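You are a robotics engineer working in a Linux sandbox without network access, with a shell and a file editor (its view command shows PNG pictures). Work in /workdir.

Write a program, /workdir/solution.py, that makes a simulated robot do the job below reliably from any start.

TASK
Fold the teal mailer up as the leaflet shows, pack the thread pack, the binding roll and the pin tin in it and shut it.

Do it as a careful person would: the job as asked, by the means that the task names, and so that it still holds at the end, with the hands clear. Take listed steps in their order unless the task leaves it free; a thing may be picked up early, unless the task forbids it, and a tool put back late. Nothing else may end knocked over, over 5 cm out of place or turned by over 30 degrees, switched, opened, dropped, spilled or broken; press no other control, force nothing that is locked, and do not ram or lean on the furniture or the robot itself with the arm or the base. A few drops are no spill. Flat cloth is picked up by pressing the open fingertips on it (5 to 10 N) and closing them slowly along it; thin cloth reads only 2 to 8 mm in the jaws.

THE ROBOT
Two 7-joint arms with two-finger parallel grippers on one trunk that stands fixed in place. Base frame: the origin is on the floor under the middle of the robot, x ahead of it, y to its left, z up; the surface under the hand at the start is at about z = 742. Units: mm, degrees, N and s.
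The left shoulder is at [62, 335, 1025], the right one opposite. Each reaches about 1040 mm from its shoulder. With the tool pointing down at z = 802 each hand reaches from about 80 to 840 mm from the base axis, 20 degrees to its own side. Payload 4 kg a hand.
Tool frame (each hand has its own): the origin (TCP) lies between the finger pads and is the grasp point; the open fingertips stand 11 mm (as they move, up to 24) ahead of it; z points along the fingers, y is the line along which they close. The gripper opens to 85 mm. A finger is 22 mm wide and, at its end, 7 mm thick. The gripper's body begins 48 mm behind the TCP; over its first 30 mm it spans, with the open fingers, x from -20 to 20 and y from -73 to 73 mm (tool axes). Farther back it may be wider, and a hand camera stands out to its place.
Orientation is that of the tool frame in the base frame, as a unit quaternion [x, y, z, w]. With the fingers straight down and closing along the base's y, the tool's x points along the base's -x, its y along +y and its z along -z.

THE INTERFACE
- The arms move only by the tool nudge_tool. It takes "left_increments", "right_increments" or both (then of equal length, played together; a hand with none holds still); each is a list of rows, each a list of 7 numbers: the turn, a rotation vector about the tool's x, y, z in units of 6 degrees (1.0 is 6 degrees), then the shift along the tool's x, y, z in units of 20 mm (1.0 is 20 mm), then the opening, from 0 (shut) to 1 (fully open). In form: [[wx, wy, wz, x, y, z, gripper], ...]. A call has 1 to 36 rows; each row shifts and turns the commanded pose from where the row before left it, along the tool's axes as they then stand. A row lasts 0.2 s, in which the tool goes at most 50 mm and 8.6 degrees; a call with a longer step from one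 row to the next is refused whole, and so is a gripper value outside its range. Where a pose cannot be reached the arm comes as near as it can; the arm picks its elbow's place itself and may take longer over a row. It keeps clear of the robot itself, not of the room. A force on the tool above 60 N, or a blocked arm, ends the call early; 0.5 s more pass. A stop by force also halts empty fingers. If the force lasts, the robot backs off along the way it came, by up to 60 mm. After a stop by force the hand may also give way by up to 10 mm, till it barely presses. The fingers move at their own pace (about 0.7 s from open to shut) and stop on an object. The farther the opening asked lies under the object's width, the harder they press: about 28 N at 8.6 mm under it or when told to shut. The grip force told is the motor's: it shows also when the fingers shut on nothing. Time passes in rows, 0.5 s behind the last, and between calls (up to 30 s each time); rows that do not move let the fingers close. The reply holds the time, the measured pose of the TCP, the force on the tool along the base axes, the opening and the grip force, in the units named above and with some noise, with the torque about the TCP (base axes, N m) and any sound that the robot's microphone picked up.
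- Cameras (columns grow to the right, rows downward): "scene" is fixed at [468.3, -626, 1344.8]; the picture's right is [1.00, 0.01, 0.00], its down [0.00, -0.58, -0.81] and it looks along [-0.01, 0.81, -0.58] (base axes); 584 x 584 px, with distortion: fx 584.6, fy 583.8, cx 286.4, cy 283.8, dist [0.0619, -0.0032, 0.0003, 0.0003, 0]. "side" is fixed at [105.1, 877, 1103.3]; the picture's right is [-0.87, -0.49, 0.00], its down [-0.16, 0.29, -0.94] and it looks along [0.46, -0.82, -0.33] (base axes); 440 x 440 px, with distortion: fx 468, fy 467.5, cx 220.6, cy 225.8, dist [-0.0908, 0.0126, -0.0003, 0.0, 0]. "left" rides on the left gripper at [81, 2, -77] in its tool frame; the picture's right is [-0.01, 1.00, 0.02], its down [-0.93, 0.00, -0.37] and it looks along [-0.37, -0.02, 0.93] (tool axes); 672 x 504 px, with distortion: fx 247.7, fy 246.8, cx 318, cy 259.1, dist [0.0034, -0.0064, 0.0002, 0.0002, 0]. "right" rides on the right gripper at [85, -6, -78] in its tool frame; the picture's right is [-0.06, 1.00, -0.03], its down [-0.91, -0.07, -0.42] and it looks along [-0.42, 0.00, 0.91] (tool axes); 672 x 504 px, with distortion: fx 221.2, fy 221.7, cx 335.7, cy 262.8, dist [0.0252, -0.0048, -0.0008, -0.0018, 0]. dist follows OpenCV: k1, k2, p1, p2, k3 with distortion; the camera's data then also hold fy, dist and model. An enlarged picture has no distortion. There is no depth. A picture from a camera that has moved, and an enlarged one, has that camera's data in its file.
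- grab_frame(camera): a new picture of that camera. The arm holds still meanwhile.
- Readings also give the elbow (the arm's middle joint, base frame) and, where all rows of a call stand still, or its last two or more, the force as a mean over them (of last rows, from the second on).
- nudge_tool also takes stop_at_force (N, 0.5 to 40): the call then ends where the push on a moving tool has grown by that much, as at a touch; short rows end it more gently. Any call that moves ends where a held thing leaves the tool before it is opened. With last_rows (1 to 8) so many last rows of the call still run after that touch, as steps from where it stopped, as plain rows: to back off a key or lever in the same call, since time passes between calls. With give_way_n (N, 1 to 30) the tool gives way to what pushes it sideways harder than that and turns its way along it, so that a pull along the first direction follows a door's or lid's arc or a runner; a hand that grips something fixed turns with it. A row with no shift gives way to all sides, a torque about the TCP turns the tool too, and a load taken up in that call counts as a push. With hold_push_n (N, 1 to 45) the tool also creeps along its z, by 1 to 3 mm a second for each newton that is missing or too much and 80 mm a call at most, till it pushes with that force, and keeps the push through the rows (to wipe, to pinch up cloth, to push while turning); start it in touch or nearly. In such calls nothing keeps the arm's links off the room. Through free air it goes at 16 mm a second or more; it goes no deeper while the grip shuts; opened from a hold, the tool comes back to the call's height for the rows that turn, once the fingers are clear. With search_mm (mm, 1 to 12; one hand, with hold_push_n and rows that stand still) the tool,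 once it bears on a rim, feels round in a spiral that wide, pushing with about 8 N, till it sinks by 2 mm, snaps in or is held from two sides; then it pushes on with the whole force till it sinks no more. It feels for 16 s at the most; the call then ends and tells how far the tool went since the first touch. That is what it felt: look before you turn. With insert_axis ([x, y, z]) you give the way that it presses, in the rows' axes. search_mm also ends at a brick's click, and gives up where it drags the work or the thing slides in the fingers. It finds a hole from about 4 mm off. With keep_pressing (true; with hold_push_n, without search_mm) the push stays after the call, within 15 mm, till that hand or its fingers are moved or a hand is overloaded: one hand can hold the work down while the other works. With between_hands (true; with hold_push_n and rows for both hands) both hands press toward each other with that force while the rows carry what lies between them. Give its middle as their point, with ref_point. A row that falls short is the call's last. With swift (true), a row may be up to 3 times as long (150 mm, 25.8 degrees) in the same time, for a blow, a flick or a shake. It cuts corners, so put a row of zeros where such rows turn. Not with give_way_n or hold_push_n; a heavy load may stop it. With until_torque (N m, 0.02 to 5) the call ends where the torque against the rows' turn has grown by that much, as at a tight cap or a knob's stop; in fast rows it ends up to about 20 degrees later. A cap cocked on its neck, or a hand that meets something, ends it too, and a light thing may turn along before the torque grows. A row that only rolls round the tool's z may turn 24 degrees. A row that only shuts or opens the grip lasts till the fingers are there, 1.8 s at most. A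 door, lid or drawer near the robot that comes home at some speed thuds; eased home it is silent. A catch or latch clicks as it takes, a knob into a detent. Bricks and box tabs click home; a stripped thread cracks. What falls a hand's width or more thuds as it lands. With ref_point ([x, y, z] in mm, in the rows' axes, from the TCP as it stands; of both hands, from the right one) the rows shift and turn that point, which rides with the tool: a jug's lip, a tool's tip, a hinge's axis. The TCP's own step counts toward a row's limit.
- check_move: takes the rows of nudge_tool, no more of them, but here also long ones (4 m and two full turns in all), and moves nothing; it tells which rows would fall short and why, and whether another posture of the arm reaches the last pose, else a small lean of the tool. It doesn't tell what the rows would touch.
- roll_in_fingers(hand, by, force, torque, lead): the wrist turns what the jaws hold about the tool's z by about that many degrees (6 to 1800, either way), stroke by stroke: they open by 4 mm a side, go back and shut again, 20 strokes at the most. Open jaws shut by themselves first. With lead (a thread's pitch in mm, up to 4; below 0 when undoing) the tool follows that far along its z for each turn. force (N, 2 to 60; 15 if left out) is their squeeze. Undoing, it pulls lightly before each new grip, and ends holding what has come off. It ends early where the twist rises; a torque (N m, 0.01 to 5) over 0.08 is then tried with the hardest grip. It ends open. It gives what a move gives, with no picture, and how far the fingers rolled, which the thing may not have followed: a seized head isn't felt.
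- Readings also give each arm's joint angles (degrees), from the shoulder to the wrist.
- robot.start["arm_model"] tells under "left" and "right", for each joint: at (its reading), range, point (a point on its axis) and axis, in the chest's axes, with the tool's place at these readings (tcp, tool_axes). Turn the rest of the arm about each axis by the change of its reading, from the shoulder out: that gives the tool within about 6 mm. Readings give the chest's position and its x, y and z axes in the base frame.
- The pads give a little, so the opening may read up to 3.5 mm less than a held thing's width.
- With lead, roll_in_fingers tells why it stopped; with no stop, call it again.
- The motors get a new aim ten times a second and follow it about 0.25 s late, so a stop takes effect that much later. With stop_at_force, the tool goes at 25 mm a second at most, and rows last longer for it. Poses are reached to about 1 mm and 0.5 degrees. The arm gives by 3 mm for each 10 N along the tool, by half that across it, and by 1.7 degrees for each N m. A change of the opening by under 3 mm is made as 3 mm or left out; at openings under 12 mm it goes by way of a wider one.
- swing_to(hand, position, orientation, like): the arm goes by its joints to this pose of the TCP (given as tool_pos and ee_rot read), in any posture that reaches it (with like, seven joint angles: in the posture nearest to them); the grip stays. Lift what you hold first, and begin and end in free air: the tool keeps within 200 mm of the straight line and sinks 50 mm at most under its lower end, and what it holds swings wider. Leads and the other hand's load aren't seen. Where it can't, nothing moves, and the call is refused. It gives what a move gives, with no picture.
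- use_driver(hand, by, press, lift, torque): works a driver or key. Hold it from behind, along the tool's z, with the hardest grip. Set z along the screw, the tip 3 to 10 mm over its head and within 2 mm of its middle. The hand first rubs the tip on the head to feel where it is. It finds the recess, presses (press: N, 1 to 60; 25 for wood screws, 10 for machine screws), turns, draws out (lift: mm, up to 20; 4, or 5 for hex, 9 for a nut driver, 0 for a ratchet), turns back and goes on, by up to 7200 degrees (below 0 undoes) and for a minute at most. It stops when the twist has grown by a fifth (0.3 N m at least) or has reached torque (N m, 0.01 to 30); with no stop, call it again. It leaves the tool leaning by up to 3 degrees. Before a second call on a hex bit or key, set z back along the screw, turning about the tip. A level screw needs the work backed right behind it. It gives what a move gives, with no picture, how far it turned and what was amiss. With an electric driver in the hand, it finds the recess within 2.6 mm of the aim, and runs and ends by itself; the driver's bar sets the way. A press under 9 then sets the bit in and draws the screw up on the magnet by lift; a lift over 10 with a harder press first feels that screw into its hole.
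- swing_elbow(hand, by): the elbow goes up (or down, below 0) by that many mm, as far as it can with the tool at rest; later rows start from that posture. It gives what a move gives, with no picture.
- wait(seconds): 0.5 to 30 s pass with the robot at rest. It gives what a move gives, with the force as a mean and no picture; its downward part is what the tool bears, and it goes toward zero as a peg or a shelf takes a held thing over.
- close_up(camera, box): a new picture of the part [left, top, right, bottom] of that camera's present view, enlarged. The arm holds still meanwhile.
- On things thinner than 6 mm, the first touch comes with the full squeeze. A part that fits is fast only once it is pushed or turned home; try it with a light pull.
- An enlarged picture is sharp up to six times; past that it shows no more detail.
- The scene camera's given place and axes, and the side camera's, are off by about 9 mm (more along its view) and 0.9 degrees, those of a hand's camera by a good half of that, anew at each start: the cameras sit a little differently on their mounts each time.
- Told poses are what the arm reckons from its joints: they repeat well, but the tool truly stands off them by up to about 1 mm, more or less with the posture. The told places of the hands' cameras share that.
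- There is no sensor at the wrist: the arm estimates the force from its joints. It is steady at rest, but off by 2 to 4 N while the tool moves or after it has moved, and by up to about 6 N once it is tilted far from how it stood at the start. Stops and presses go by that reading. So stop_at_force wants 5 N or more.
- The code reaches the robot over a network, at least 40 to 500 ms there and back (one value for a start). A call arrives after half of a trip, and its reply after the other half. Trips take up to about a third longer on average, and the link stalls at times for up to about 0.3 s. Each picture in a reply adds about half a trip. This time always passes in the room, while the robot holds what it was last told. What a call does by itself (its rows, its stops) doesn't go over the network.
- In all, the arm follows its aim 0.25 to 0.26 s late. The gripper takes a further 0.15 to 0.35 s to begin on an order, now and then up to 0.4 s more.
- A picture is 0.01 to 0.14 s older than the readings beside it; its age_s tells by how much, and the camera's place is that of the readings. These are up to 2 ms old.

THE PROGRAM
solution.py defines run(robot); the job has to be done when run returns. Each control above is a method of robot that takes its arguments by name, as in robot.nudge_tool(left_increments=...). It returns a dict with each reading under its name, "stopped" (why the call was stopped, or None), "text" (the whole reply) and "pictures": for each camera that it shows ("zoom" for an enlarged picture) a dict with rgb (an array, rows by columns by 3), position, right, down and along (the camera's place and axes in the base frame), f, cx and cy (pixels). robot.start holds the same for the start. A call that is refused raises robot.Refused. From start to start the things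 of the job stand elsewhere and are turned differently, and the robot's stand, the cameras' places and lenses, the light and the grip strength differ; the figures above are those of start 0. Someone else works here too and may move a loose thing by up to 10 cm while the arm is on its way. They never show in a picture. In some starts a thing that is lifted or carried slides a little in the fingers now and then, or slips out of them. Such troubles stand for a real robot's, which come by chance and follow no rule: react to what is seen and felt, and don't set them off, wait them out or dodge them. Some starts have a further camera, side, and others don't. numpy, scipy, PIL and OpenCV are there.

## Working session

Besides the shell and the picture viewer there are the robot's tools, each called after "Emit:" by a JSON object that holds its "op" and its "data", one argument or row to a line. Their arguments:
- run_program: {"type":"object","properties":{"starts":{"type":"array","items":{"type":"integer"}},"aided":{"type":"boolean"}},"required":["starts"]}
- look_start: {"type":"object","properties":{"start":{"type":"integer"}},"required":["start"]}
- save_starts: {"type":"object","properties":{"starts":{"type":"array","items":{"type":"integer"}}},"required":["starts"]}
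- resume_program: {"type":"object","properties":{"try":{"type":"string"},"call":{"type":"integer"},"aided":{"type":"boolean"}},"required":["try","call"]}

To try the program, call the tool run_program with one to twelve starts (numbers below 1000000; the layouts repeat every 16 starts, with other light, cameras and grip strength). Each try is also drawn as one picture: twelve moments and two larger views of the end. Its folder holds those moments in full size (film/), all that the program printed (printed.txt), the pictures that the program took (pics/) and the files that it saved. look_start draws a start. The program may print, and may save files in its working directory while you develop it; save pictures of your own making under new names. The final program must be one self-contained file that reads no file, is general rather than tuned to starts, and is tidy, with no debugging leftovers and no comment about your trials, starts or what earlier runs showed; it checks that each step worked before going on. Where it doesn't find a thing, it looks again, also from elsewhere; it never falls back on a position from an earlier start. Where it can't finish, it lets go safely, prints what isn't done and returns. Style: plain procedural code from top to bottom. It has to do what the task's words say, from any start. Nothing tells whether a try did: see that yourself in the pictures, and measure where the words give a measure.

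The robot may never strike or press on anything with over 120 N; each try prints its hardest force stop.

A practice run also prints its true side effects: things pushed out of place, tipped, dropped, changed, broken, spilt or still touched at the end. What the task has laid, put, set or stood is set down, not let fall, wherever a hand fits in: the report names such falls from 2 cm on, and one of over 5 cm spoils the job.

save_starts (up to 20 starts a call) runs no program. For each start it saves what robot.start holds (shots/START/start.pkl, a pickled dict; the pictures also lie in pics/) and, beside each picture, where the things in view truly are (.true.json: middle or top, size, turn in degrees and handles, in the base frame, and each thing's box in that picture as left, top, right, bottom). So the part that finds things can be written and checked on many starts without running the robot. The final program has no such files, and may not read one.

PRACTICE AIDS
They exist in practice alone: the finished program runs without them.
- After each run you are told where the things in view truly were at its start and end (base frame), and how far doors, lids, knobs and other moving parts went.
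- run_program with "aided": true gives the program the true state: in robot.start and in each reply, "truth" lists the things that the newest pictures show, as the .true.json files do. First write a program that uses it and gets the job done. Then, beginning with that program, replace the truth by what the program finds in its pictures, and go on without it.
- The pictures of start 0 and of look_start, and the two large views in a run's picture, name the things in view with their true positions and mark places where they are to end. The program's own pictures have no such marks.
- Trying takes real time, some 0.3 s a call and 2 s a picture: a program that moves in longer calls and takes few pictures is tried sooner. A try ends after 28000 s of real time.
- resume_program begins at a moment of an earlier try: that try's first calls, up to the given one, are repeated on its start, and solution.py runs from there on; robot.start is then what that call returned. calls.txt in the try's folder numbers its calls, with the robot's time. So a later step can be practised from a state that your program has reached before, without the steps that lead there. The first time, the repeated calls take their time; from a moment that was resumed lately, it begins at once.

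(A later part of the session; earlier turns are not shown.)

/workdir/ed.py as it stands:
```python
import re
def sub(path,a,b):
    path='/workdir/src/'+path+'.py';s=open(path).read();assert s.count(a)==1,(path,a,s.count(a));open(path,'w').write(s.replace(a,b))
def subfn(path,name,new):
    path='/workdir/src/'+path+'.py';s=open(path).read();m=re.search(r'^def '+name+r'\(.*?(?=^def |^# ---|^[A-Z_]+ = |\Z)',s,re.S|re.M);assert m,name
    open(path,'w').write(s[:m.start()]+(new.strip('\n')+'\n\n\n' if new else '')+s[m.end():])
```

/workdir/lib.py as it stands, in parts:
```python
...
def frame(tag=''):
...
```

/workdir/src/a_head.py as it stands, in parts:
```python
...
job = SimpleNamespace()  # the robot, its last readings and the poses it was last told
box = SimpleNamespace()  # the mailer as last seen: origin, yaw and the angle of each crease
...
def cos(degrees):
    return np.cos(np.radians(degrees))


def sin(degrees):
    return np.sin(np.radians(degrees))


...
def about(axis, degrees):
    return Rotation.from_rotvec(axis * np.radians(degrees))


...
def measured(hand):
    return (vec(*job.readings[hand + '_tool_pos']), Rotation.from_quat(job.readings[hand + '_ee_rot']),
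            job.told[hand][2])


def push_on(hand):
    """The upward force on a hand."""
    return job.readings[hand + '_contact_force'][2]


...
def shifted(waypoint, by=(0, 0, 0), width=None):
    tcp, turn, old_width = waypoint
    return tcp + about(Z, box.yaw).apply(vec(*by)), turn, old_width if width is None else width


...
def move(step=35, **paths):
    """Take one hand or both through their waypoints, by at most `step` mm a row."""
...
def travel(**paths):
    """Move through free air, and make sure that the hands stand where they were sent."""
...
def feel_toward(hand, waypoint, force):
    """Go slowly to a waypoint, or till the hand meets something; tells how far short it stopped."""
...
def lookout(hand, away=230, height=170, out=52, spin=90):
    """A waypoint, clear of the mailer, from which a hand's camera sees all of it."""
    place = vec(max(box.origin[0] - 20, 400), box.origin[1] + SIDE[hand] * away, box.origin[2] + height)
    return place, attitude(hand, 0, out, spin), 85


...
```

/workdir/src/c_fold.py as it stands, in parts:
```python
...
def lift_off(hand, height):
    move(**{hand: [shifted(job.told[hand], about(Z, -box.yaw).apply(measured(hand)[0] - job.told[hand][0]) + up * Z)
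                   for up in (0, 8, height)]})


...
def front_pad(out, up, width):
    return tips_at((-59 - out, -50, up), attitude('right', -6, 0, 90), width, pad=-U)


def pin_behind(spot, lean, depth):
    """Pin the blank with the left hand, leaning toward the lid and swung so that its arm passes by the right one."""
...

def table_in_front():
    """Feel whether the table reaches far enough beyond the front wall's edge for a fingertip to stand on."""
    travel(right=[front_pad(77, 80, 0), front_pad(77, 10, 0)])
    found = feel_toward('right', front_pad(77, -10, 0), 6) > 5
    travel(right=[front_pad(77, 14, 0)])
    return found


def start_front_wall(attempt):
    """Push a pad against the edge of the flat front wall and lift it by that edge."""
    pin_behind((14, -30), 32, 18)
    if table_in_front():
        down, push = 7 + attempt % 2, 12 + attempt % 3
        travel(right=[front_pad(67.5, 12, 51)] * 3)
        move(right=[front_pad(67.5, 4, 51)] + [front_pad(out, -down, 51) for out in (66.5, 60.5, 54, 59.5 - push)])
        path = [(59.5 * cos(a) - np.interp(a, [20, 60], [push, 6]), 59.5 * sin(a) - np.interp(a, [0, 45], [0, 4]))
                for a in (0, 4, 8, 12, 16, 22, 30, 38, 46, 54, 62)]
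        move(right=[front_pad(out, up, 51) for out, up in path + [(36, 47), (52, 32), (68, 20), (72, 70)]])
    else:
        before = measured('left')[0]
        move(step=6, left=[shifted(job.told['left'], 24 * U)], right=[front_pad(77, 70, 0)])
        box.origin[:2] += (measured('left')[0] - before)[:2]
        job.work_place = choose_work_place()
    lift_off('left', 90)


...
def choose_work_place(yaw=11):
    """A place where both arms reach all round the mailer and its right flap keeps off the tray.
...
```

```bash
cd /workdir && python3 - <<'E'
from ed import *
subfn('c_fold','table_in_front','''def table_in_front():
    """Feel whether the table reaches far enough beyond the front wall's edge for a fingertip to stand on."""
    travel(right=[front_pad(77, 80, 0), front_pad(77, 10, 0)])
    found = feel_toward('right', front_pad(77, -10, 0), 6) > 5
    travel(right=[front_pad(77, 80, 0), lookout('right')])
    return found
''')
sub('c_fold','''    pin_behind((14, -30), 32, 18)
    if table_in_front():
        down, push = 7 + attempt % 2, 12 + attempt % 3
        travel(right=[front_pad(67.5, 12, 51)] * 3)
''','''    has_room = table_in_front()
    pin_behind((14, -30), 32, 18)
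    if has_room:
        down, push = 7 + attempt % 2, 12 + attempt % 3
        travel(right=[front_pad(67.5, 80, 51), front_pad(67.5, 12, 51)])
''')
sub('c_fold','''move(step=6, left=[shifted(job.told['left'], 24 * U)], right=[front_pad(77, 70, 0)])''','''move(step=6, left=[shifted(job.told['left'], 24 * U)])''')
E
./mk "use_truth();D.rec=True;_run(robot)"; cat cam.py tr.py
```

```text
import json,cv2,numpy as np
def load(path):
    p=json.load(open(path[:-4]+'.json'))
    for k in ('position','right','down','along'): p[k]=np.array(p[k],float)
    p['rgb']=cv2.imread(path)[:,:,::-1].copy()
    return p
def project(p,X):
    d=np.asarray(X,float)-p['position']
    z=d@p['along'];x=d@p['right']/z;y=d@p['down']/z
    if 'dist' in p:
        k1,k2,p1,p2,k3=p['dist'];r=x*x+y*y;s=1+k1*r+k2*r*r+k3*r**3
        x,y=x*s+2*p1*x*y+p2*(r+2*x*x),y*s+p1*(r+2*y*y)+2*p2*x*y
    return np.stack([p['cx']+p['f']*x,p['cy']+p.get('fy',p['f'])*y],-1)
import json,glob,pickle
def truth(i):
    d={}
    for f in glob.glob(f'shots/{i}/pics/*.true.json'):
        for t in json.load(open(f))['things']: d[t['name']]=t
    return d
if __name__=='__main__':
    names=set()
    for i in range(16):
        d=truth(i); names|=set(d)
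        s=pickle.load(open(f'shots/{i}/start.pkl','rb'))
        print(i,'L',s['left_tool_pos'],'R',s['right_tool_pos'],s['chest position'])
        for n in ['teal mailer','mailer leaflet','order tray','thread pack','binding roll','pin tin']:
            t=d.get(n)
            if t: print('   ',n,[int(v) for v in t['centre']],[int(v) for v in t['size']],t['yaw'],end=';')
        print()
    print(names)
    for n,t in truth(1).items():
        t.pop('box',0);print(t)
```

Emit:
{"op": "run_program", "data": {
  "starts": [97,106,112,120],
  "aided": true
}}

```text
start 97: the program ran to its end; ended at 752 s after 480 calls; force stops 0; side effects: none; picture: runs/045_start97/film.png
truly, at the start (base frame, mm): teal mailer middle [460.0, 225.0, 751.0], turned -78.0 degrees; thread pack middle [643.0, -171.0, 768.0], turned -175.0 degrees; teal mailer inside top [464.0, 225.0, 753.0], turned -78.0 degrees; binding roll middle [655.0, -231.0, 768.0], turned 104.0 degrees; pin tin middle [641.0, -81.0, 763.0], turned -148.0 degrees; teal mailer back wall middle [547.0, 242.0, 751.0], turned to -0.0 degrees (shut 90.0, open 0.0); teal mailer right back ear middle [570.0, 123.0, 751.0], turned to 0.0 degrees (shut 90.0, open 0.0); teal mailer right outer wall middle [485.0, 99.0, 751.0], turned to -0.0 degrees (shut 90.0, open 0.0); order tray middle [647.0, -162.0, 756.0], turned -167.0 degrees; teal mailer front wall middle [373.0, 207.0, 751.0], turned to -0.0 degrees (shut 90.0, open 0.0); teal mailer right wall top middle [492.0, 67.0, 751.0], turned to 0.0 degrees (shut 90.0, open 0.0); teal mailer lid middle [632.0, 260.0, 751.0], turned to -0.0 degrees (shut 90.0, open 0.0); teal mailer left back ear middle [521.0, 361.0, 751.0], turned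 to 0.0 degrees (shut 90.0, open 0.0); teal mailer right front ear middle [399.0, 89.0, 751.0], turned to -0.0 degrees (shut 90.0, open 0.0); teal mailer left outer wall middle [434.0, 350.0, 751.0], turned to -0.0 degrees (shut 90.0, open 0.0); teal mailer right lid wing middle [655.0, 153.0, 751.0], turned to 0.0 degrees (shut 90.0, open 0.0)
truly, at the end (base frame, mm): teal mailer middle [436.0, 218.0, 751.0], turned -77.0 degrees; thread pack middle [428.0, 271.0, 767.0], turned -166.0 degrees; teal mailer inside top [440.0, 219.0, 753.0], turned -77.0 degrees; binding roll middle [428.0, 218.0, 767.0], turned 99.0 degrees; pin tin middle [453.0, 166.0, 763.0], turned -167.0 degrees; teal mailer left wall top middle [415.0, 311.0, 811.0], turned to 83.3 degrees (shut 90.0, open 0.0); teal mailer right wall top middle [458.0, 125.0, 811.0], turned to 82.3 degrees (shut 90.0, open 0.0); teal mailer right front ear middle [426.0, 118.0, 780.0], turned to 89.5 degrees (shut 90.0, open 0.0); teal mailer left outer wall middle [414.0, 314.0, 781.0], turned to 89.6 degrees (shut 90.0, open 0.0); teal mailer left back ear middle [446.0, 318.0, 779.0], turned to 89.5 degrees (shut 90.0, open 0.0); teal mailer left lid wing middle [417.0, 303.0, 786.0], turned to 89.1 degrees (shut 90.0, open 0.0); teal mailer left inner wall middle [415.0, 307.0, 782.0], turned to 96.0 degrees (shut 90.0, open 0.0); teal mailer right outer wall middle [459.0, 122.0, 781.0], turned to 89.6 degrees (shut 90.0, open 0.0); teal mailer right inner wall middle [457.0, 129.0, 782.0], turned to 97.0 degrees (shut 90.0, open 0.0); teal mailer right lid wing middle [456.0, 133.0, 786.0], turned to 89.6 degrees (shut 90.0, open 0.0); teal mailer left front ear middle [382.0, 303.0, 780.0], turned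 to 89.5 degrees (shut 90.0, open 0.0)
truly, parts that move: teal mailer back wall turns from 90 (shut) to 0 (open) degrees: -0 at the start, -0 to 141.2 on the way, 91 at the end; teal mailer right back ear turns from 90 (shut) to 0 (open) degrees: 0 at the start, -6.4 to 167.5 on the way, 89.5 at the end; teal mailer right outer wall turns from 90 (shut) to 0 (open) degrees: -0 at the start, -0.1 to 90.4 on the way, 89.6 at the end; teal mailer front wall turns from 90 (shut) to 0 (open) degrees: -0 at the start, -0 to 141 on the way, 89.3 at the end; teal mailer right wall top turns from 90 (shut) to 0 (open) degrees: 0 at the start, -0.2 to 99.2 on the way, 82.3 at the end; teal mailer lid turns from 90 (shut) to 0 (open) degrees: -0 at the start, -2.6 to 91.4 on the way, 91.4 at the end; teal mailer left back ear turns from 90 (shut) to 0 (open) degrees: 0 at the start, -6.4 to 166.4 on the way, 89.5 at the end; teal mailer right front ear turns from 90 (shut) to 0 (open) degrees: -0 at the start, -5.9 to 167.4 on the way, 89.5 at the end
Trying again: a finger met something beside the thread pack
The mailer is folded, packed and shut.

start 106: the program ran to its end; ended at 781 s after 457 calls; force stops 0; side effects: none; picture: runs/045_start106/film.png
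truly, at the start (base frame, mm): teal mailer middle [413.0, 226.0, 743.0], turned -99.0 degrees; thread pack middle [560.0, -183.0, 759.0], turned 26.0 degrees; teal mailer inside top [417.0, 226.0, 744.0], turned -99.0 degrees; binding roll middle [567.0, -251.0, 759.0], turned -147.0 degrees; pin tin middle [572.0, -58.0, 756.0], turned 1.0 degrees; order tray middle [566.0, -155.0, 747.0], turned -175.0 degrees; teal mailer back wall middle [501.0, 212.0, 743.0], turned to -0.0 degrees (shut 90.0, open 0.0); teal mailer lid middle [587.0, 199.0, 743.0], turned to -0.0 degrees (shut 90.0, open 0.0); teal mailer right back ear middle [481.0, 93.0, 743.0], turned to 0.0 degrees (shut 90.0, open 0.0); teal mailer right lid wing middle [571.0, 91.0, 743.0], turned to 0.0 degrees (shut 90.0, open 0.0); teal mailer left back ear middle [519.0, 332.0, 743.0], turned to 0.0 degrees (shut 90.0, open 0.0); teal mailer left lid wing middle [605.0, 306.0, 743.0], turned to 0.0 degrees (shut 90.0, open 0.0); teal mailer right outer wall middle [393.0, 100.0, 743.0], turned to -0.0 degrees (shut 90.0, open 0.0); teal mailer tuck flap middle [669.0, 185.0, 743.0], turned to -0.0 degrees (shut 90.0, open 0.0); teal mailer left outer wall middle [434.0, 353.0, 743.0], turned to -0.0 degrees (shut 90.0, open 0.0); teal mailer right wall top middle [388.0, 67.0, 743.0], turned to 0.0 degrees (shut 90.0, open 0.0)
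truly, at the end (base frame, mm): teal mailer middle [412.0, 260.0, 743.0], turned -80.0 degrees; thread pack middle [405.0, 315.0, 758.0], turned 10.0 degrees; teal mailer inside top [416.0, 261.0, 744.0], turned -80.0 degrees; binding roll middle [403.0, 259.0, 759.0], turned -157.0 degrees; pin tin middle [425.0, 206.0, 755.0], turned 10.0 degrees; teal mailer left wall top middle [395.0, 354.0, 802.0], turned to 81.7 degrees (shut 90.0, open 0.0); teal mailer right wall top middle [428.0, 166.0, 802.0], turned to 80.5 degrees (shut 90.0, open 0.0); teal mailer left outer wall middle [395.0, 357.0, 772.0], turned to 89.6 degrees (shut 90.0, open 0.0); teal mailer right front ear middle [395.0, 161.0, 771.0], turned to 89.5 degrees (shut 90.0, open 0.0); teal mailer left back ear middle [427.0, 359.0, 770.0], turned to 89.5 degrees (shut 90.0, open 0.0); teal mailer right outer wall middle [429.0, 163.0, 772.0], turned to 89.6 degrees (shut 90.0, open 0.0); teal mailer left inner wall middle [396.0, 350.0, 774.0], turned to 97.5 degrees (shut 90.0, open 0.0); teal mailer left lid wing middle [397.0, 345.0, 778.0], turned to 92.1 degrees (shut 90.0, open 0.0); teal mailer right inner wall middle [428.0, 170.0, 774.0], turned to 98.7 degrees (shut 90.0, open 0.0); teal mailer right lid wing middle [427.0, 174.0, 777.0], turned to 89.8 degrees (shut 90.0, open 0.0); teal mailer left front ear middle [362.0, 348.0, 771.0], turned to 89.5 degrees (shut 90.0, open 0.0)
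truly, parts that move: teal mailer back wall turns from 90 (shut) to 0 (open) degrees: -0 at the start, -0 to 141.4 on the way, 91.1 at the end; teal mailer lid turns from 90 (shut) to 0 (open) degrees: -0 at the start, -1.9 to 91.2 on the way, 91.2 at the end; teal mailer right back ear turns from 90 (shut) to 0 (open) degrees: 0 at the start, -6.6 to 166.5 on the way, 89.5 at the end; teal mailer right lid wing turns from 90 (shut) to 0 (open) degrees: 0 at the start, -0.2 to 163.9 on the way, 89.8 at the end; teal mailer left back ear turns from 90 (shut) to 0 (open) degrees: 0 at the start, -6.5 to 167.2 on the way, 89.5 at the end; teal mailer left lid wing turns from 90 (shut) to 0 (open) degrees: 0 at the start, 0 to 168 on the way, 92.1 at the end; teal mailer right outer wall turns from 90 (shut) to 0 (open) degrees: -0 at the start, -0 to 90.4 on the way, 89.6 at the end; teal mailer tuck flap turns from 90 (shut) to 0 (open) degrees: -0 at the start, -1.4 to 108.6 on the way, 88.4 at the end
The mailer is folded, packed and shut.

start 112: the program ran to its end; ended at 857 s after 424 calls; force stops 0; side effects: none; picture: runs/045_start112/film.png
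truly, at the start (base frame, mm): teal mailer middle [373.0, 242.0, 744.0], turned -93.0 degrees; thread pack middle [588.0, -123.0, 760.0], turned -33.0 degrees; teal mailer inside top [377.0, 242.0, 745.0], turned -93.0 degrees; binding roll middle [605.0, -203.0, 760.0], turned 21.0 degrees; pin tin middle [566.0, -18.0, 757.0], turned -5.0 degrees; teal mailer left lid wing middle [556.0, 340.0, 744.0], turned to 0.0 degrees (shut 90.0, open 0.0); order tray middle [596.0, -107.0, 748.0], turned -162.0 degrees; teal mailer left back ear middle [468.0, 358.0, 744.0], turned to 0.0 degrees (shut 90.0, open 0.0); teal mailer lid middle [548.0, 232.0, 744.0], turned to -0.0 degrees (shut 90.0, open 0.0); teal mailer tuck flap middle [632.0, 227.0, 744.0], turned to -0.0 degrees (shut 90.0, open 0.0); teal mailer back wall middle [462.0, 237.0, 744.0], turned to -0.0 degrees (shut 90.0, open 0.0); mailer leaflet middle [826.0, 225.0, 875.0], turned -74.0 degrees; teal mailer left outer wall middle [381.0, 370.0, 744.0], turned to -0.0 degrees (shut 90.0, open 0.0); teal mailer left wall top middle [383.0, 403.0, 744.0], turned to 0.0 degrees (shut 90.0, open 0.0); teal mailer left inner wall middle [385.0, 435.0, 744.0], turned to 0.0 degrees (shut 90.0, open 0.0); teal mailer right lid wing middle [543.0, 123.0, 744.0], turned to 0.0 degrees (shut 90.0, open 0.0)
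truly, at the end (base frame, mm): teal mailer middle [410.0, 279.0, 744.0], turned -79.0 degrees; thread pack middle [402.0, 333.0, 759.0], turned 12.0 degrees; teal mailer inside top [413.0, 280.0, 745.0], turned -79.0 degrees; binding roll middle [402.0, 276.0, 759.0], turned 8.0 degrees; pin tin middle [426.0, 226.0, 756.0], turned 11.0 degrees; teal mailer left wall top middle [391.0, 373.0, 803.0], turned to 83.6 degrees (shut 90.0, open 0.0); teal mailer right wall top middle [428.0, 186.0, 803.0], turned to 81.5 degrees (shut 90.0, open 0.0); teal mailer right front ear middle [396.0, 180.0, 772.0], turned to 89.5 degrees (shut 90.0, open 0.0); teal mailer left outer wall middle [390.0, 376.0, 773.0], turned to 89.6 degrees (shut 90.0, open 0.0); teal mailer left back ear middle [423.0, 379.0, 771.0], turned to 89.5 degrees (shut 90.0, open 0.0); teal mailer right outer wall middle [429.0, 183.0, 773.0], turned to 89.6 degrees (shut 90.0, open 0.0); teal mailer left inner wall middle [392.0, 369.0, 774.0], turned to 95.6 degrees (shut 90.0, open 0.0); teal mailer left lid wing middle [393.0, 365.0, 779.0], turned to 90.2 degrees (shut 90.0, open 0.0); teal mailer right inner wall middle [427.0, 190.0, 775.0], turned to 97.8 degrees (shut 90.0, open 0.0); teal mailer right lid wing middle [427.0, 194.0, 779.0], turned to 90.7 degrees (shut 90.0, open 0.0); teal mailer left front ear middle [358.0, 366.0, 772.0], turned to 89.5 degrees (shut 90.0, open 0.0)
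truly, parts that move: teal mailer left lid wing turns from 90 (shut) to 0 (open) degrees: 0 at the start, 0 to 164.6 on the way, 90.2 at the end; teal mailer left back ear turns from 90 (shut) to 0 (open) degrees: 0 at the start, -6.6 to 167.7 on the way, 89.5 at the end; teal mailer lid turns from 90 (shut) to 0 (open) degrees: -0 at the start, -2.5 to 91.4 on the way, 91.4 at the end; teal mailer tuck flap turns from 90 (shut) to 0 (open) degrees: -0 at the start, -1.5 to 111.1 on the way, 88.1 at the end; teal mailer back wall turns from 90 (shut) to 0 (open) degrees: -0 at the start, -0 to 141.4 on the way, 90.9 at the end; teal mailer left outer wall turns from 90 (shut) to 0 (open) degrees: -0 at the start, -0 to 90.4 on the way, 89.6 at the end; teal mailer left wall top turns from 90 (shut) to 0 (open) degrees: 0 at the start, 0 to 98 on the way, 83.6 at the end; teal mailer left inner wall turns from 90 (shut) to 0 (open) degrees: 0 at the start, 0 to 107.7 on the way, 95.6 at the end
The mailer is folded, packed and shut.

start 120: the program ran to its end; ended at 234 s after 136 calls; force stops 0; side effects: none; picture: runs/045_start120/film.png
truly, at the start (base frame, mm): teal mailer middle [464.0, 245.0, 736.0], turned -113.0 degrees; thread pack middle [501.0, -150.0, 752.0], turned -41.0 degrees; teal mailer inside top [467.0, 243.0, 738.0], turned -113.0 degrees; binding roll middle [543.0, -82.0, 754.0], turned 30.0 degrees; pin tin middle [462.0, -234.0, 749.0], turned -32.0 degrees; order tray middle [499.0, -159.0, 741.0], turned -22.0 degrees; teal mailer left back ear middle [591.0, 323.0, 736.0], turned to 0.0 degrees (shut 90.0, open 0.0); teal mailer left outer wall middle [513.0, 363.0, 736.0], turned to -0.0 degrees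 (shut 90.0, open 0.0); teal mailer back wall middle [545.0, 211.0, 736.0], turned to -0.0 degrees (shut 90.0, open 0.0); teal mailer left wall top middle [525.0, 393.0, 736.0], turned to 0.0 degrees (shut 90.0, open 0.0); teal mailer left lid wing middle [668.0, 277.0, 736.0], turned to 0.0 degrees (shut 90.0, open 0.0); teal mailer left inner wall middle [538.0, 423.0, 736.0], turned to 0.0 degrees (shut 90.0, open 0.0); teal mailer lid middle [626.0, 177.0, 736.0], turned to -0.0 degrees (shut 90.0, open 0.0); teal mailer left front ear middle [430.0, 390.0, 736.0], turned to -0.0 degrees (shut 90.0, open 0.0); teal mailer front wall middle [382.0, 279.0, 736.0], turned to 0.0 degrees (shut 90.0, open 0.0); teal mailer right back ear middle [497.0, 100.0, 736.0], turned to 0.0 degrees (shut 90.0, open 0.0)
truly, at the end (base frame, mm): teal mailer middle [468.0, 241.0, 736.0], turned -111.0 degrees; thread pack middle [501.0, -150.0, 752.0], turned -41.0 degrees; teal mailer inside top [471.0, 239.0, 738.0], turned -111.0 degrees; binding roll middle [543.0, -82.0, 754.0], turned 30.0 degrees; pin tin middle [462.0, -234.0, 749.0], turned -32.0 degrees; teal mailer right inner wall middle [399.0, 60.0, 736.0], turned to -0.0 degrees (shut 90.0, open 0.0); order tray middle [499.0, -159.0, 741.0], turned -22.0 degrees; teal mailer right wall top middle [411.0, 90.0, 736.0], turned to -0.0 degrees (shut 90.0, open 0.0); teal mailer left inner wall middle [536.0, 421.0, 737.0], turned to 0.0 degrees (shut 90.0, open 0.0); teal mailer left front ear middle [429.0, 385.0, 736.0], turned to 0.1 degrees (shut 90.0, open 0.0); teal mailer right back ear middle [506.0, 97.0, 736.0], turned to 0.0 degrees (shut 90.0, open 0.0); teal mailer left wall top middle [525.0, 391.0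, 737.0], turned to 0.0 degrees (shut 90.0, open 0.0); teal mailer right outer wall middle [422.0, 121.0, 736.0], turned to 0.1 degrees (shut 90.0, open 0.0); teal mailer left outer wall middle [513.0, 360.0, 736.0], turned to 0.4 degrees (shut 90.0, open 0.0); teal mailer right lid wing middle [594.0, 76.0, 736.0], turned to 0.0 degrees (shut 90.0, open 0.0); teal mailer right front ear middle [343.0, 158.0, 736.0], turned to 0.0 degrees (shut 90.0, open 0.0)
truly, parts that move: teal mailer left back ear turns from 90 (shut) to 0 (open) degrees: 0 at the start, 0 to 0.1 on the way, 0.1 at the end; teal mailer left outer wall turns from 90 (shut) to 0 (open) degrees: -0 at the start, -0 to 0.4 on the way, 0.4 at the end; teal mailer back wall turns from 90 (shut) to 0 (open) degrees: -0 at the start, -0 to -0 on the way, 0 at the end; teal mailer left wall top turns from 90 (shut) to 0 (open) degrees: 0 at the start, 0 to 0 on the way, 0 at the end; teal mailer left lid wing turns from 90 (shut) to 0 (open) degrees: 0 at the start, 0 to 0 on the way, 0 at the end; teal mailer left inner wall turns from 90 (shut) to 0 (open) degrees: 0 at the start, 0 to 0 on the way, 0 at the end; teal mailer lid turns from 90 (shut) to 0 (open) degrees: -0 at the start, -0 to -0 on the way, -0 at the end; teal mailer left front ear turns from 90 (shut) to 0 (open) degrees: -0 at the start, -0 to 0.1 on the way, 0.1 at the end
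Stopped: it did not hold after 5 tries. Not done: lift the front wall, fold the front wall, lift the back wall, bring the mailer within reach, fold the back wall, bring the mailer to the work place, fold the left ears, fold the right ears, fold the left side, press the left tabs home, fold the right side, press the right tabs home, pack the thread pack, pack the pin tin, pack the binding roll, fold the right wing, fold the left wing, fold the tuck flap, shut the lid, press the lid home.
```

```bash
cd /workdir; W=150 ./lg '045_start120' | grep -v "^   !" | head -40
```

```text
# 045_start120
travel t9 | x=464 y=245 yaw=-22
thing pin tin [ 181.  -443.5   14. ] 170 [66.0, 42.0, 20.0] 0 age 0
thing binding roll [ 197.9 -272.1   19. ] 52 [52.0, 52.0, 30.0] 0 age 0
thing thread pack [ 185. -351.   17.] 161 [82.0, 41.0, 27.0] 0 age 0
== start_front_wall 0 call 31
press_down t57 l[14,-30,7] f[-2,4,35] w86 |
locate t58 l[14,-30,7] f[-2,3,35] w86 |
start_front_ t63 r[-91,-48,2] f[-8,-2,9] w54 |
== start_front_wall 1 call 52
press_down t93 l[14,-30,7] f[-2,2,34] w86 |
locate t94 l[14,-30,7] f[-2,2,34] w86 |
start_front_ t100 r[-91,-48,2] f[-9,-2,11] w54 |
   LIMIT left [ -70.  105. -127.   82.   57.  109.   63.]
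== start_front_wall 2 call 71
press_down t131 l[14,-30,7] f[-1,4,30] w86 |
locate t132 l[14,-30,7] f[-1,4,30] w86 |
start_front_ t138 r[-91,-48,2] f[-9,0,10] w54 | y=243
start_front_ t142 r[-107,-50,73] f[1,1,-0] w51 | x=466
== start_front_wall 3 call 90
press_down t169 l[14,-31,7] f[-1,3,31] w86 |
locate t170 l[14,-31,7] f[-1,3,31] w86 |
start_front_ t175 r[-91,-48,2] f[-7,-1,11] w54 |
== start_front_wall 4 call 110
press_down t208 l[14,-30,7] f[-2,3,33] w86 |
locate t210 l[14,-30,7] f[-2,3,33] w86 |
travel t213 r[-102,-50,15] f[1,-0,0] w51 | y=241
start_front_ t215 r[-91,-49,2] f[-9,-2,9] w54 |
start_front_ t218 r[-108,-50,73] f[1,1,-0] w51 | x=468 yaw=-20
   LIMIT left [ -70.  106. -127.   83.   57.  108.   62.]
>> Stopped: it did not hold after 5 tries. Not done: lift the front wall, fold the front wall, lift the back wall, bring the mailer within reach, fold
```

View /workdir/runs/045_start97/film.png

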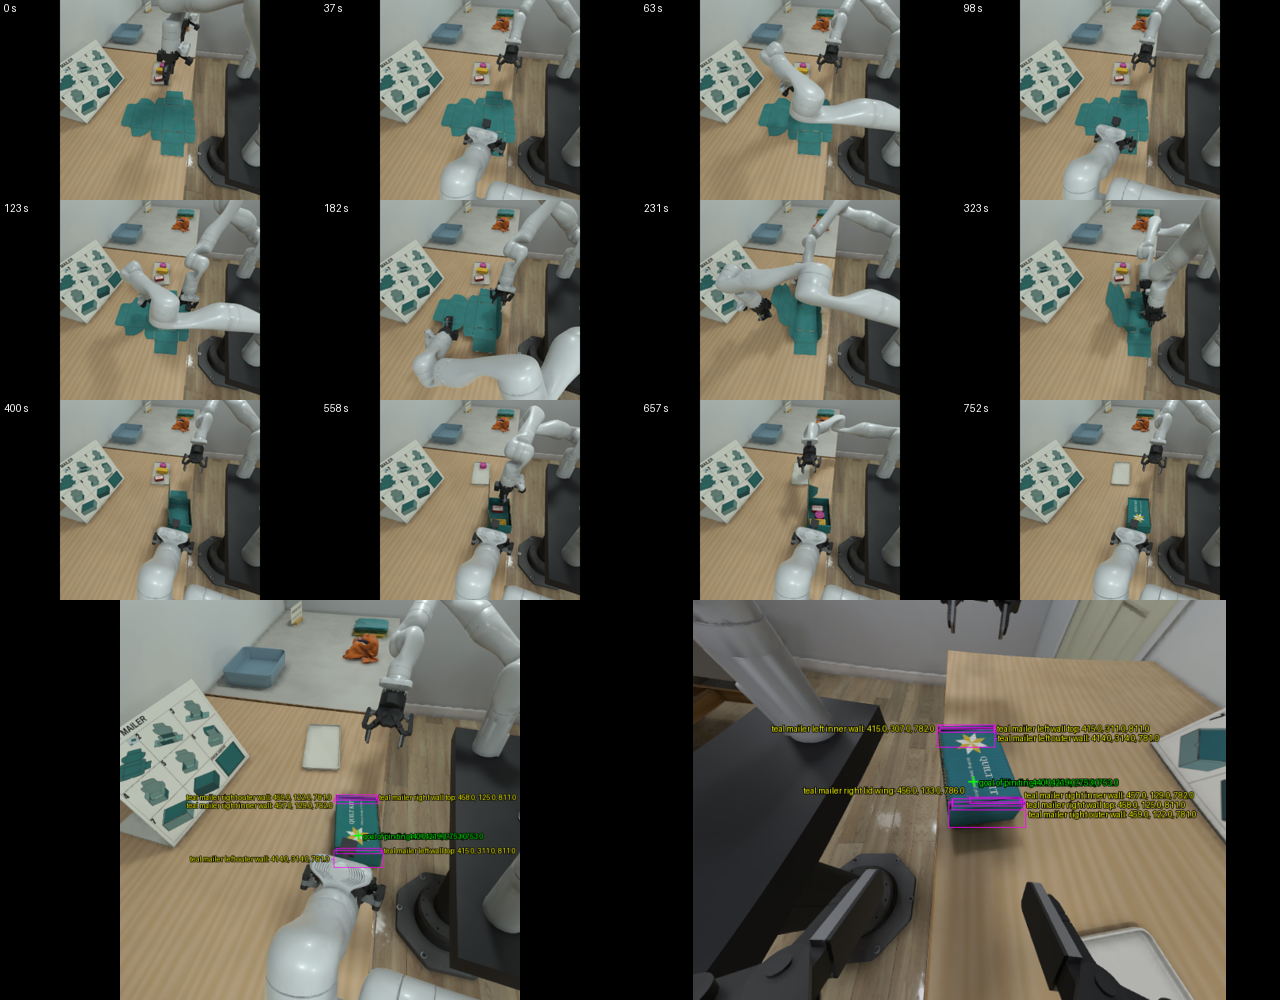

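```bash
cd /workdir && cat x1.py; grep -h -A7 "== start_front_wall" runs/045_start{97,106,112}/log.txt | grep -E "^(==|start_front)" | cut -c1-120; sed -n 30,52p runs/045_start120/calls.txt | tr '\n' ';'; awk '$1>=44&&$1<=46' runs/045_start120/joints.txt
```

```text
def P(tag,h='right'):
    for k in D.age:D.age[k]+=1
    note(job.robot.wait(seconds=0.5));R=job.readings;o,y,f=true_state();t,i=f[h+' top'],f[h+' inner']
    log(f"{tag}: o{f[h+' outer']:.1f} t{t:.1f} sum{t+i:.1f} F{f["front"]:.1f} B{f["back"]:.1f} w{R[h+'_width']:.1f} f{about(Z,-box.yaw).apply(R[h+'_contact_force']).round().astype(int)} hold{push_on(OTHER[h]):.0f} dv{to_box(o)[1]:.1f} tilt{D.T['teal mailer'].get('tilt',0):.0f}")
def pre(robot,h='right'):
    global rep
    use_truth();dev_init(robot);rep=lambda *a:None
    grip_front_wall(OTHER[h]);locate();raise_side_flap(h);square_walls(OTHER[h]);P('sq')
    move(**{h:[inner_pad(h,66,z,0,44) for z in (52,45,35)]+[inner_pad(h,66,25,0,38),inner_pad(h,67,16,0,34)]});P('in')
    move(**{h:[inner_pad(h,100-w,z,o,w) for w,z,o in((30,13,0),(27,12,0),(24,12,1),(21,12,2),(18,12,4))]});P(18)
def X(robot):
    h='right';pre(robot)
    move(right=[inner_pad(h,85,12.5,4,15)]*2);P(15)
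    move(right=[inner_pad(h,89.5,14,0,10.5)]*2);P(10.5)
    G=lambda z,o,w:tips_at((-3,-94.6-18*sin(-o),z),attitude(h,0,o,180),w)
    move(right=[G(16,0,0)]*3);P('shut')
    for o in(-5,-10,-15,-20):move(right=[G(16,o,0)]);P(o)
    move(right=[G(16,-20,30)]*3);P('open')
    move(right=[G(16,0,34)]*2);P('open')
def zoom(cam,p,r):
    q=job.robot.grab_frame(camera=cam)['pictures'][cam];d=to_base(vec(*p))-q['position'];z=d@q['along'];x=q['cx']+q['f']*(d@q['right'])/z;y=q['cy']+q['f']*(d@q['down'])/z;k=q['f']*r/z
    job.robot.close_up(camera=cam,box=[int(max(0,x-k)),int(max(0,y-k*.75)),int(min(x+k,q['rgb'].shape[1])),int(min(y+k*.75,q['rgb'].shape[0]))])
def X2(robot):
    global rep
    h='right';use_truth();dev_init(robot);rep=lambda *a:None
    grip_front_wall(OTHER[h]);locate();raise_side_flap(h);release_front_wall('left')
    E=lambda u,z,w:tips_at((u,96,z),attitude('left',0,2,90),w)
    T=lambda:to_box(measured('left')[0]+measured('left')[1].apply(Z*tips_ahead(job.readings['left_width']))).round(1)
    travel(left=[E(8,88,85)]);move(left=[E(8,69,85),E(8,55,85)]);P(f'{T()}')
    for u,z,w in((6,52,70),(4,49,55),(2,47,45),(1,47,38),(0,47,32),(0,47,26),(0,41,26),(0,35,26),(0,30,26)):
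        move(left=[E(u,z,w)]*2);P(f'{u,z,w} {T()}')
    zoom('right',(0,95,45),70)
== start_front_wall 0 call 32
start_front_ t61 l[31,-33,8] f[-14,-1,36] w86 | x=476
== start_front_wall 1 call 50
start_front_ t90 l[31,-33,8] f[-13,2,33] w86 | x=494 y=227
== start_front_wall 2 call 68
start_front_ t123 r[-90,-47,2] f[-18,-4,15] w54 |
start_front_ t127 r[-105,-50,72] f[-1,-2,-3] w51 | F=23 x=497
== fold_front_wall 0 call 88
== start_front_wall 0 call 32
start_front_ t70 l[32,-34,8] f[-16,-1,38] w87 | x=428 y=223
== start_front_wall 1 call 50
start_front_ t106 r[-90,-48,3] f[-14,-3,14] w55 |
start_front_ t110 r[-104,-50,72] f[-1,-0,1] w51 | F=23 y=221
== fold_front_wall 0 call 69
== start_front_wall 0 call 32
start_front_ t98 r[-91,-47,2] f[-13,-2,11] w53 |
start_front_ t102 r[-105,-49,73] f[-0,1,-1] w51 | F=24
== fold_front_wall 0 call 54
30 37.4 s grab_frame;31 38.5 s wait;32 41.4 s nudge_tool;33 42.1 s nudge_tool;34 43.5 s nudge_tool;35 46.7 s nudge_tool;36 50.5 s nudge_tool;37 51.2 s nudge_tool;38 53.9 s swing_elbow;39 55.4 s nudge_tool;40 57.1 s nudge_tool;41 57.2 s grab_frame;42 57.3 s grab_frame;43 58.4 s wait;44 61.2 s nudge_tool;45 62.7 s nudge_tool;46 66.5 s nudge_tool;47 68.0 s nudge_tool;48 71.8 s nudge_tool;49 74.2 s swing_elbow;50 74.2 s grab_frame;51 74.3 s grab_frame;52 75.4 s wait;44 start_front_wall left -22.8 84.0 -76.1 77.1 51.9 90.8 -64.9
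44 start_front_wall right 64.8 59.9 -2.1 60.0 8.9 60.1 -2.7
45 start_front_wall left -22.8 84.0 -76.1 77.1 52.0 90.8 -64.9
45 start_front_wall right 62.9 61.3 -3.0 59.9 8.5 58.6 -0.8
46 start_front_wall left -22.8 84.0 -76.0 77.1 51.9 90.7 -65.1
46 start_front_wall right 64.9 56.0 -2.8 57.5 8.7 66.8 -2.4
```

```bash
cd /workdir && python3 - <<'E'
from ed import *
subfn('a_head','push_on','''def push_on(hand, direction=Z):
    """The force on a hand along a direction of the mailer's frame."""
    return about(Z, box.yaw).apply(direction) @ job.readings[hand + '_contact_force']
''')
subfn('c_fold','start_front_wall','''def draw_blank_back():
    """Slide the flat blank away from the table's edge."""
    pin_behind((14, -30), 32, 18)
    before = measured('left')[0]
    move(step=6, left=[shifted(job.told['left'], 28 * U)])
    box.origin[:2] += (measured('left')[0] - before)[:2]
    job.work_place = choose_work_place()
    lift_off('left', 90)


def start_front_wall(attempt):
    """Push a pad against the edge of the flat front wall and lift it by that edge."""
    if not table_in_front():
        return draw_blank_back()
    pin_behind((14, -30), 32, 18)
    travel(right=[front_pad(67.5, 80, 51), front_pad(67.5, 12, 51)])
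    free, down = push_on('right', -U), 7 + attempt % 2
    move(right=[front_pad(67.5, 4, 51)] + [front_pad(out, -down, 51) for out in (66.5, 60.5, 54)])
    for push in range(12, 25, 3):
        move(right=[front_pad(59.5 - push, -down, 51)])
        if push_on('right', -U) - free > 11.5 + attempt:
            break
    path = [(59.5 * cos(a) - np.interp(a, [20, 60], [push, 6]), 59.5 * sin(a) - np.interp(a, [0, 45], [0, 4]))
            for a in (0, 4, 8, 12, 16, 22, 30, 38, 46, 54, 62)]
    move(right=[front_pad(out, up, 51) for out, up in path + [(36, 47), (52, 32), (68, 20), (72, 70)]])
    lift_off('left', 90)
''')
E
./mk 'use_truth();dev_init(robot);do("lift the front wall")'
```

```text
(no output)
```

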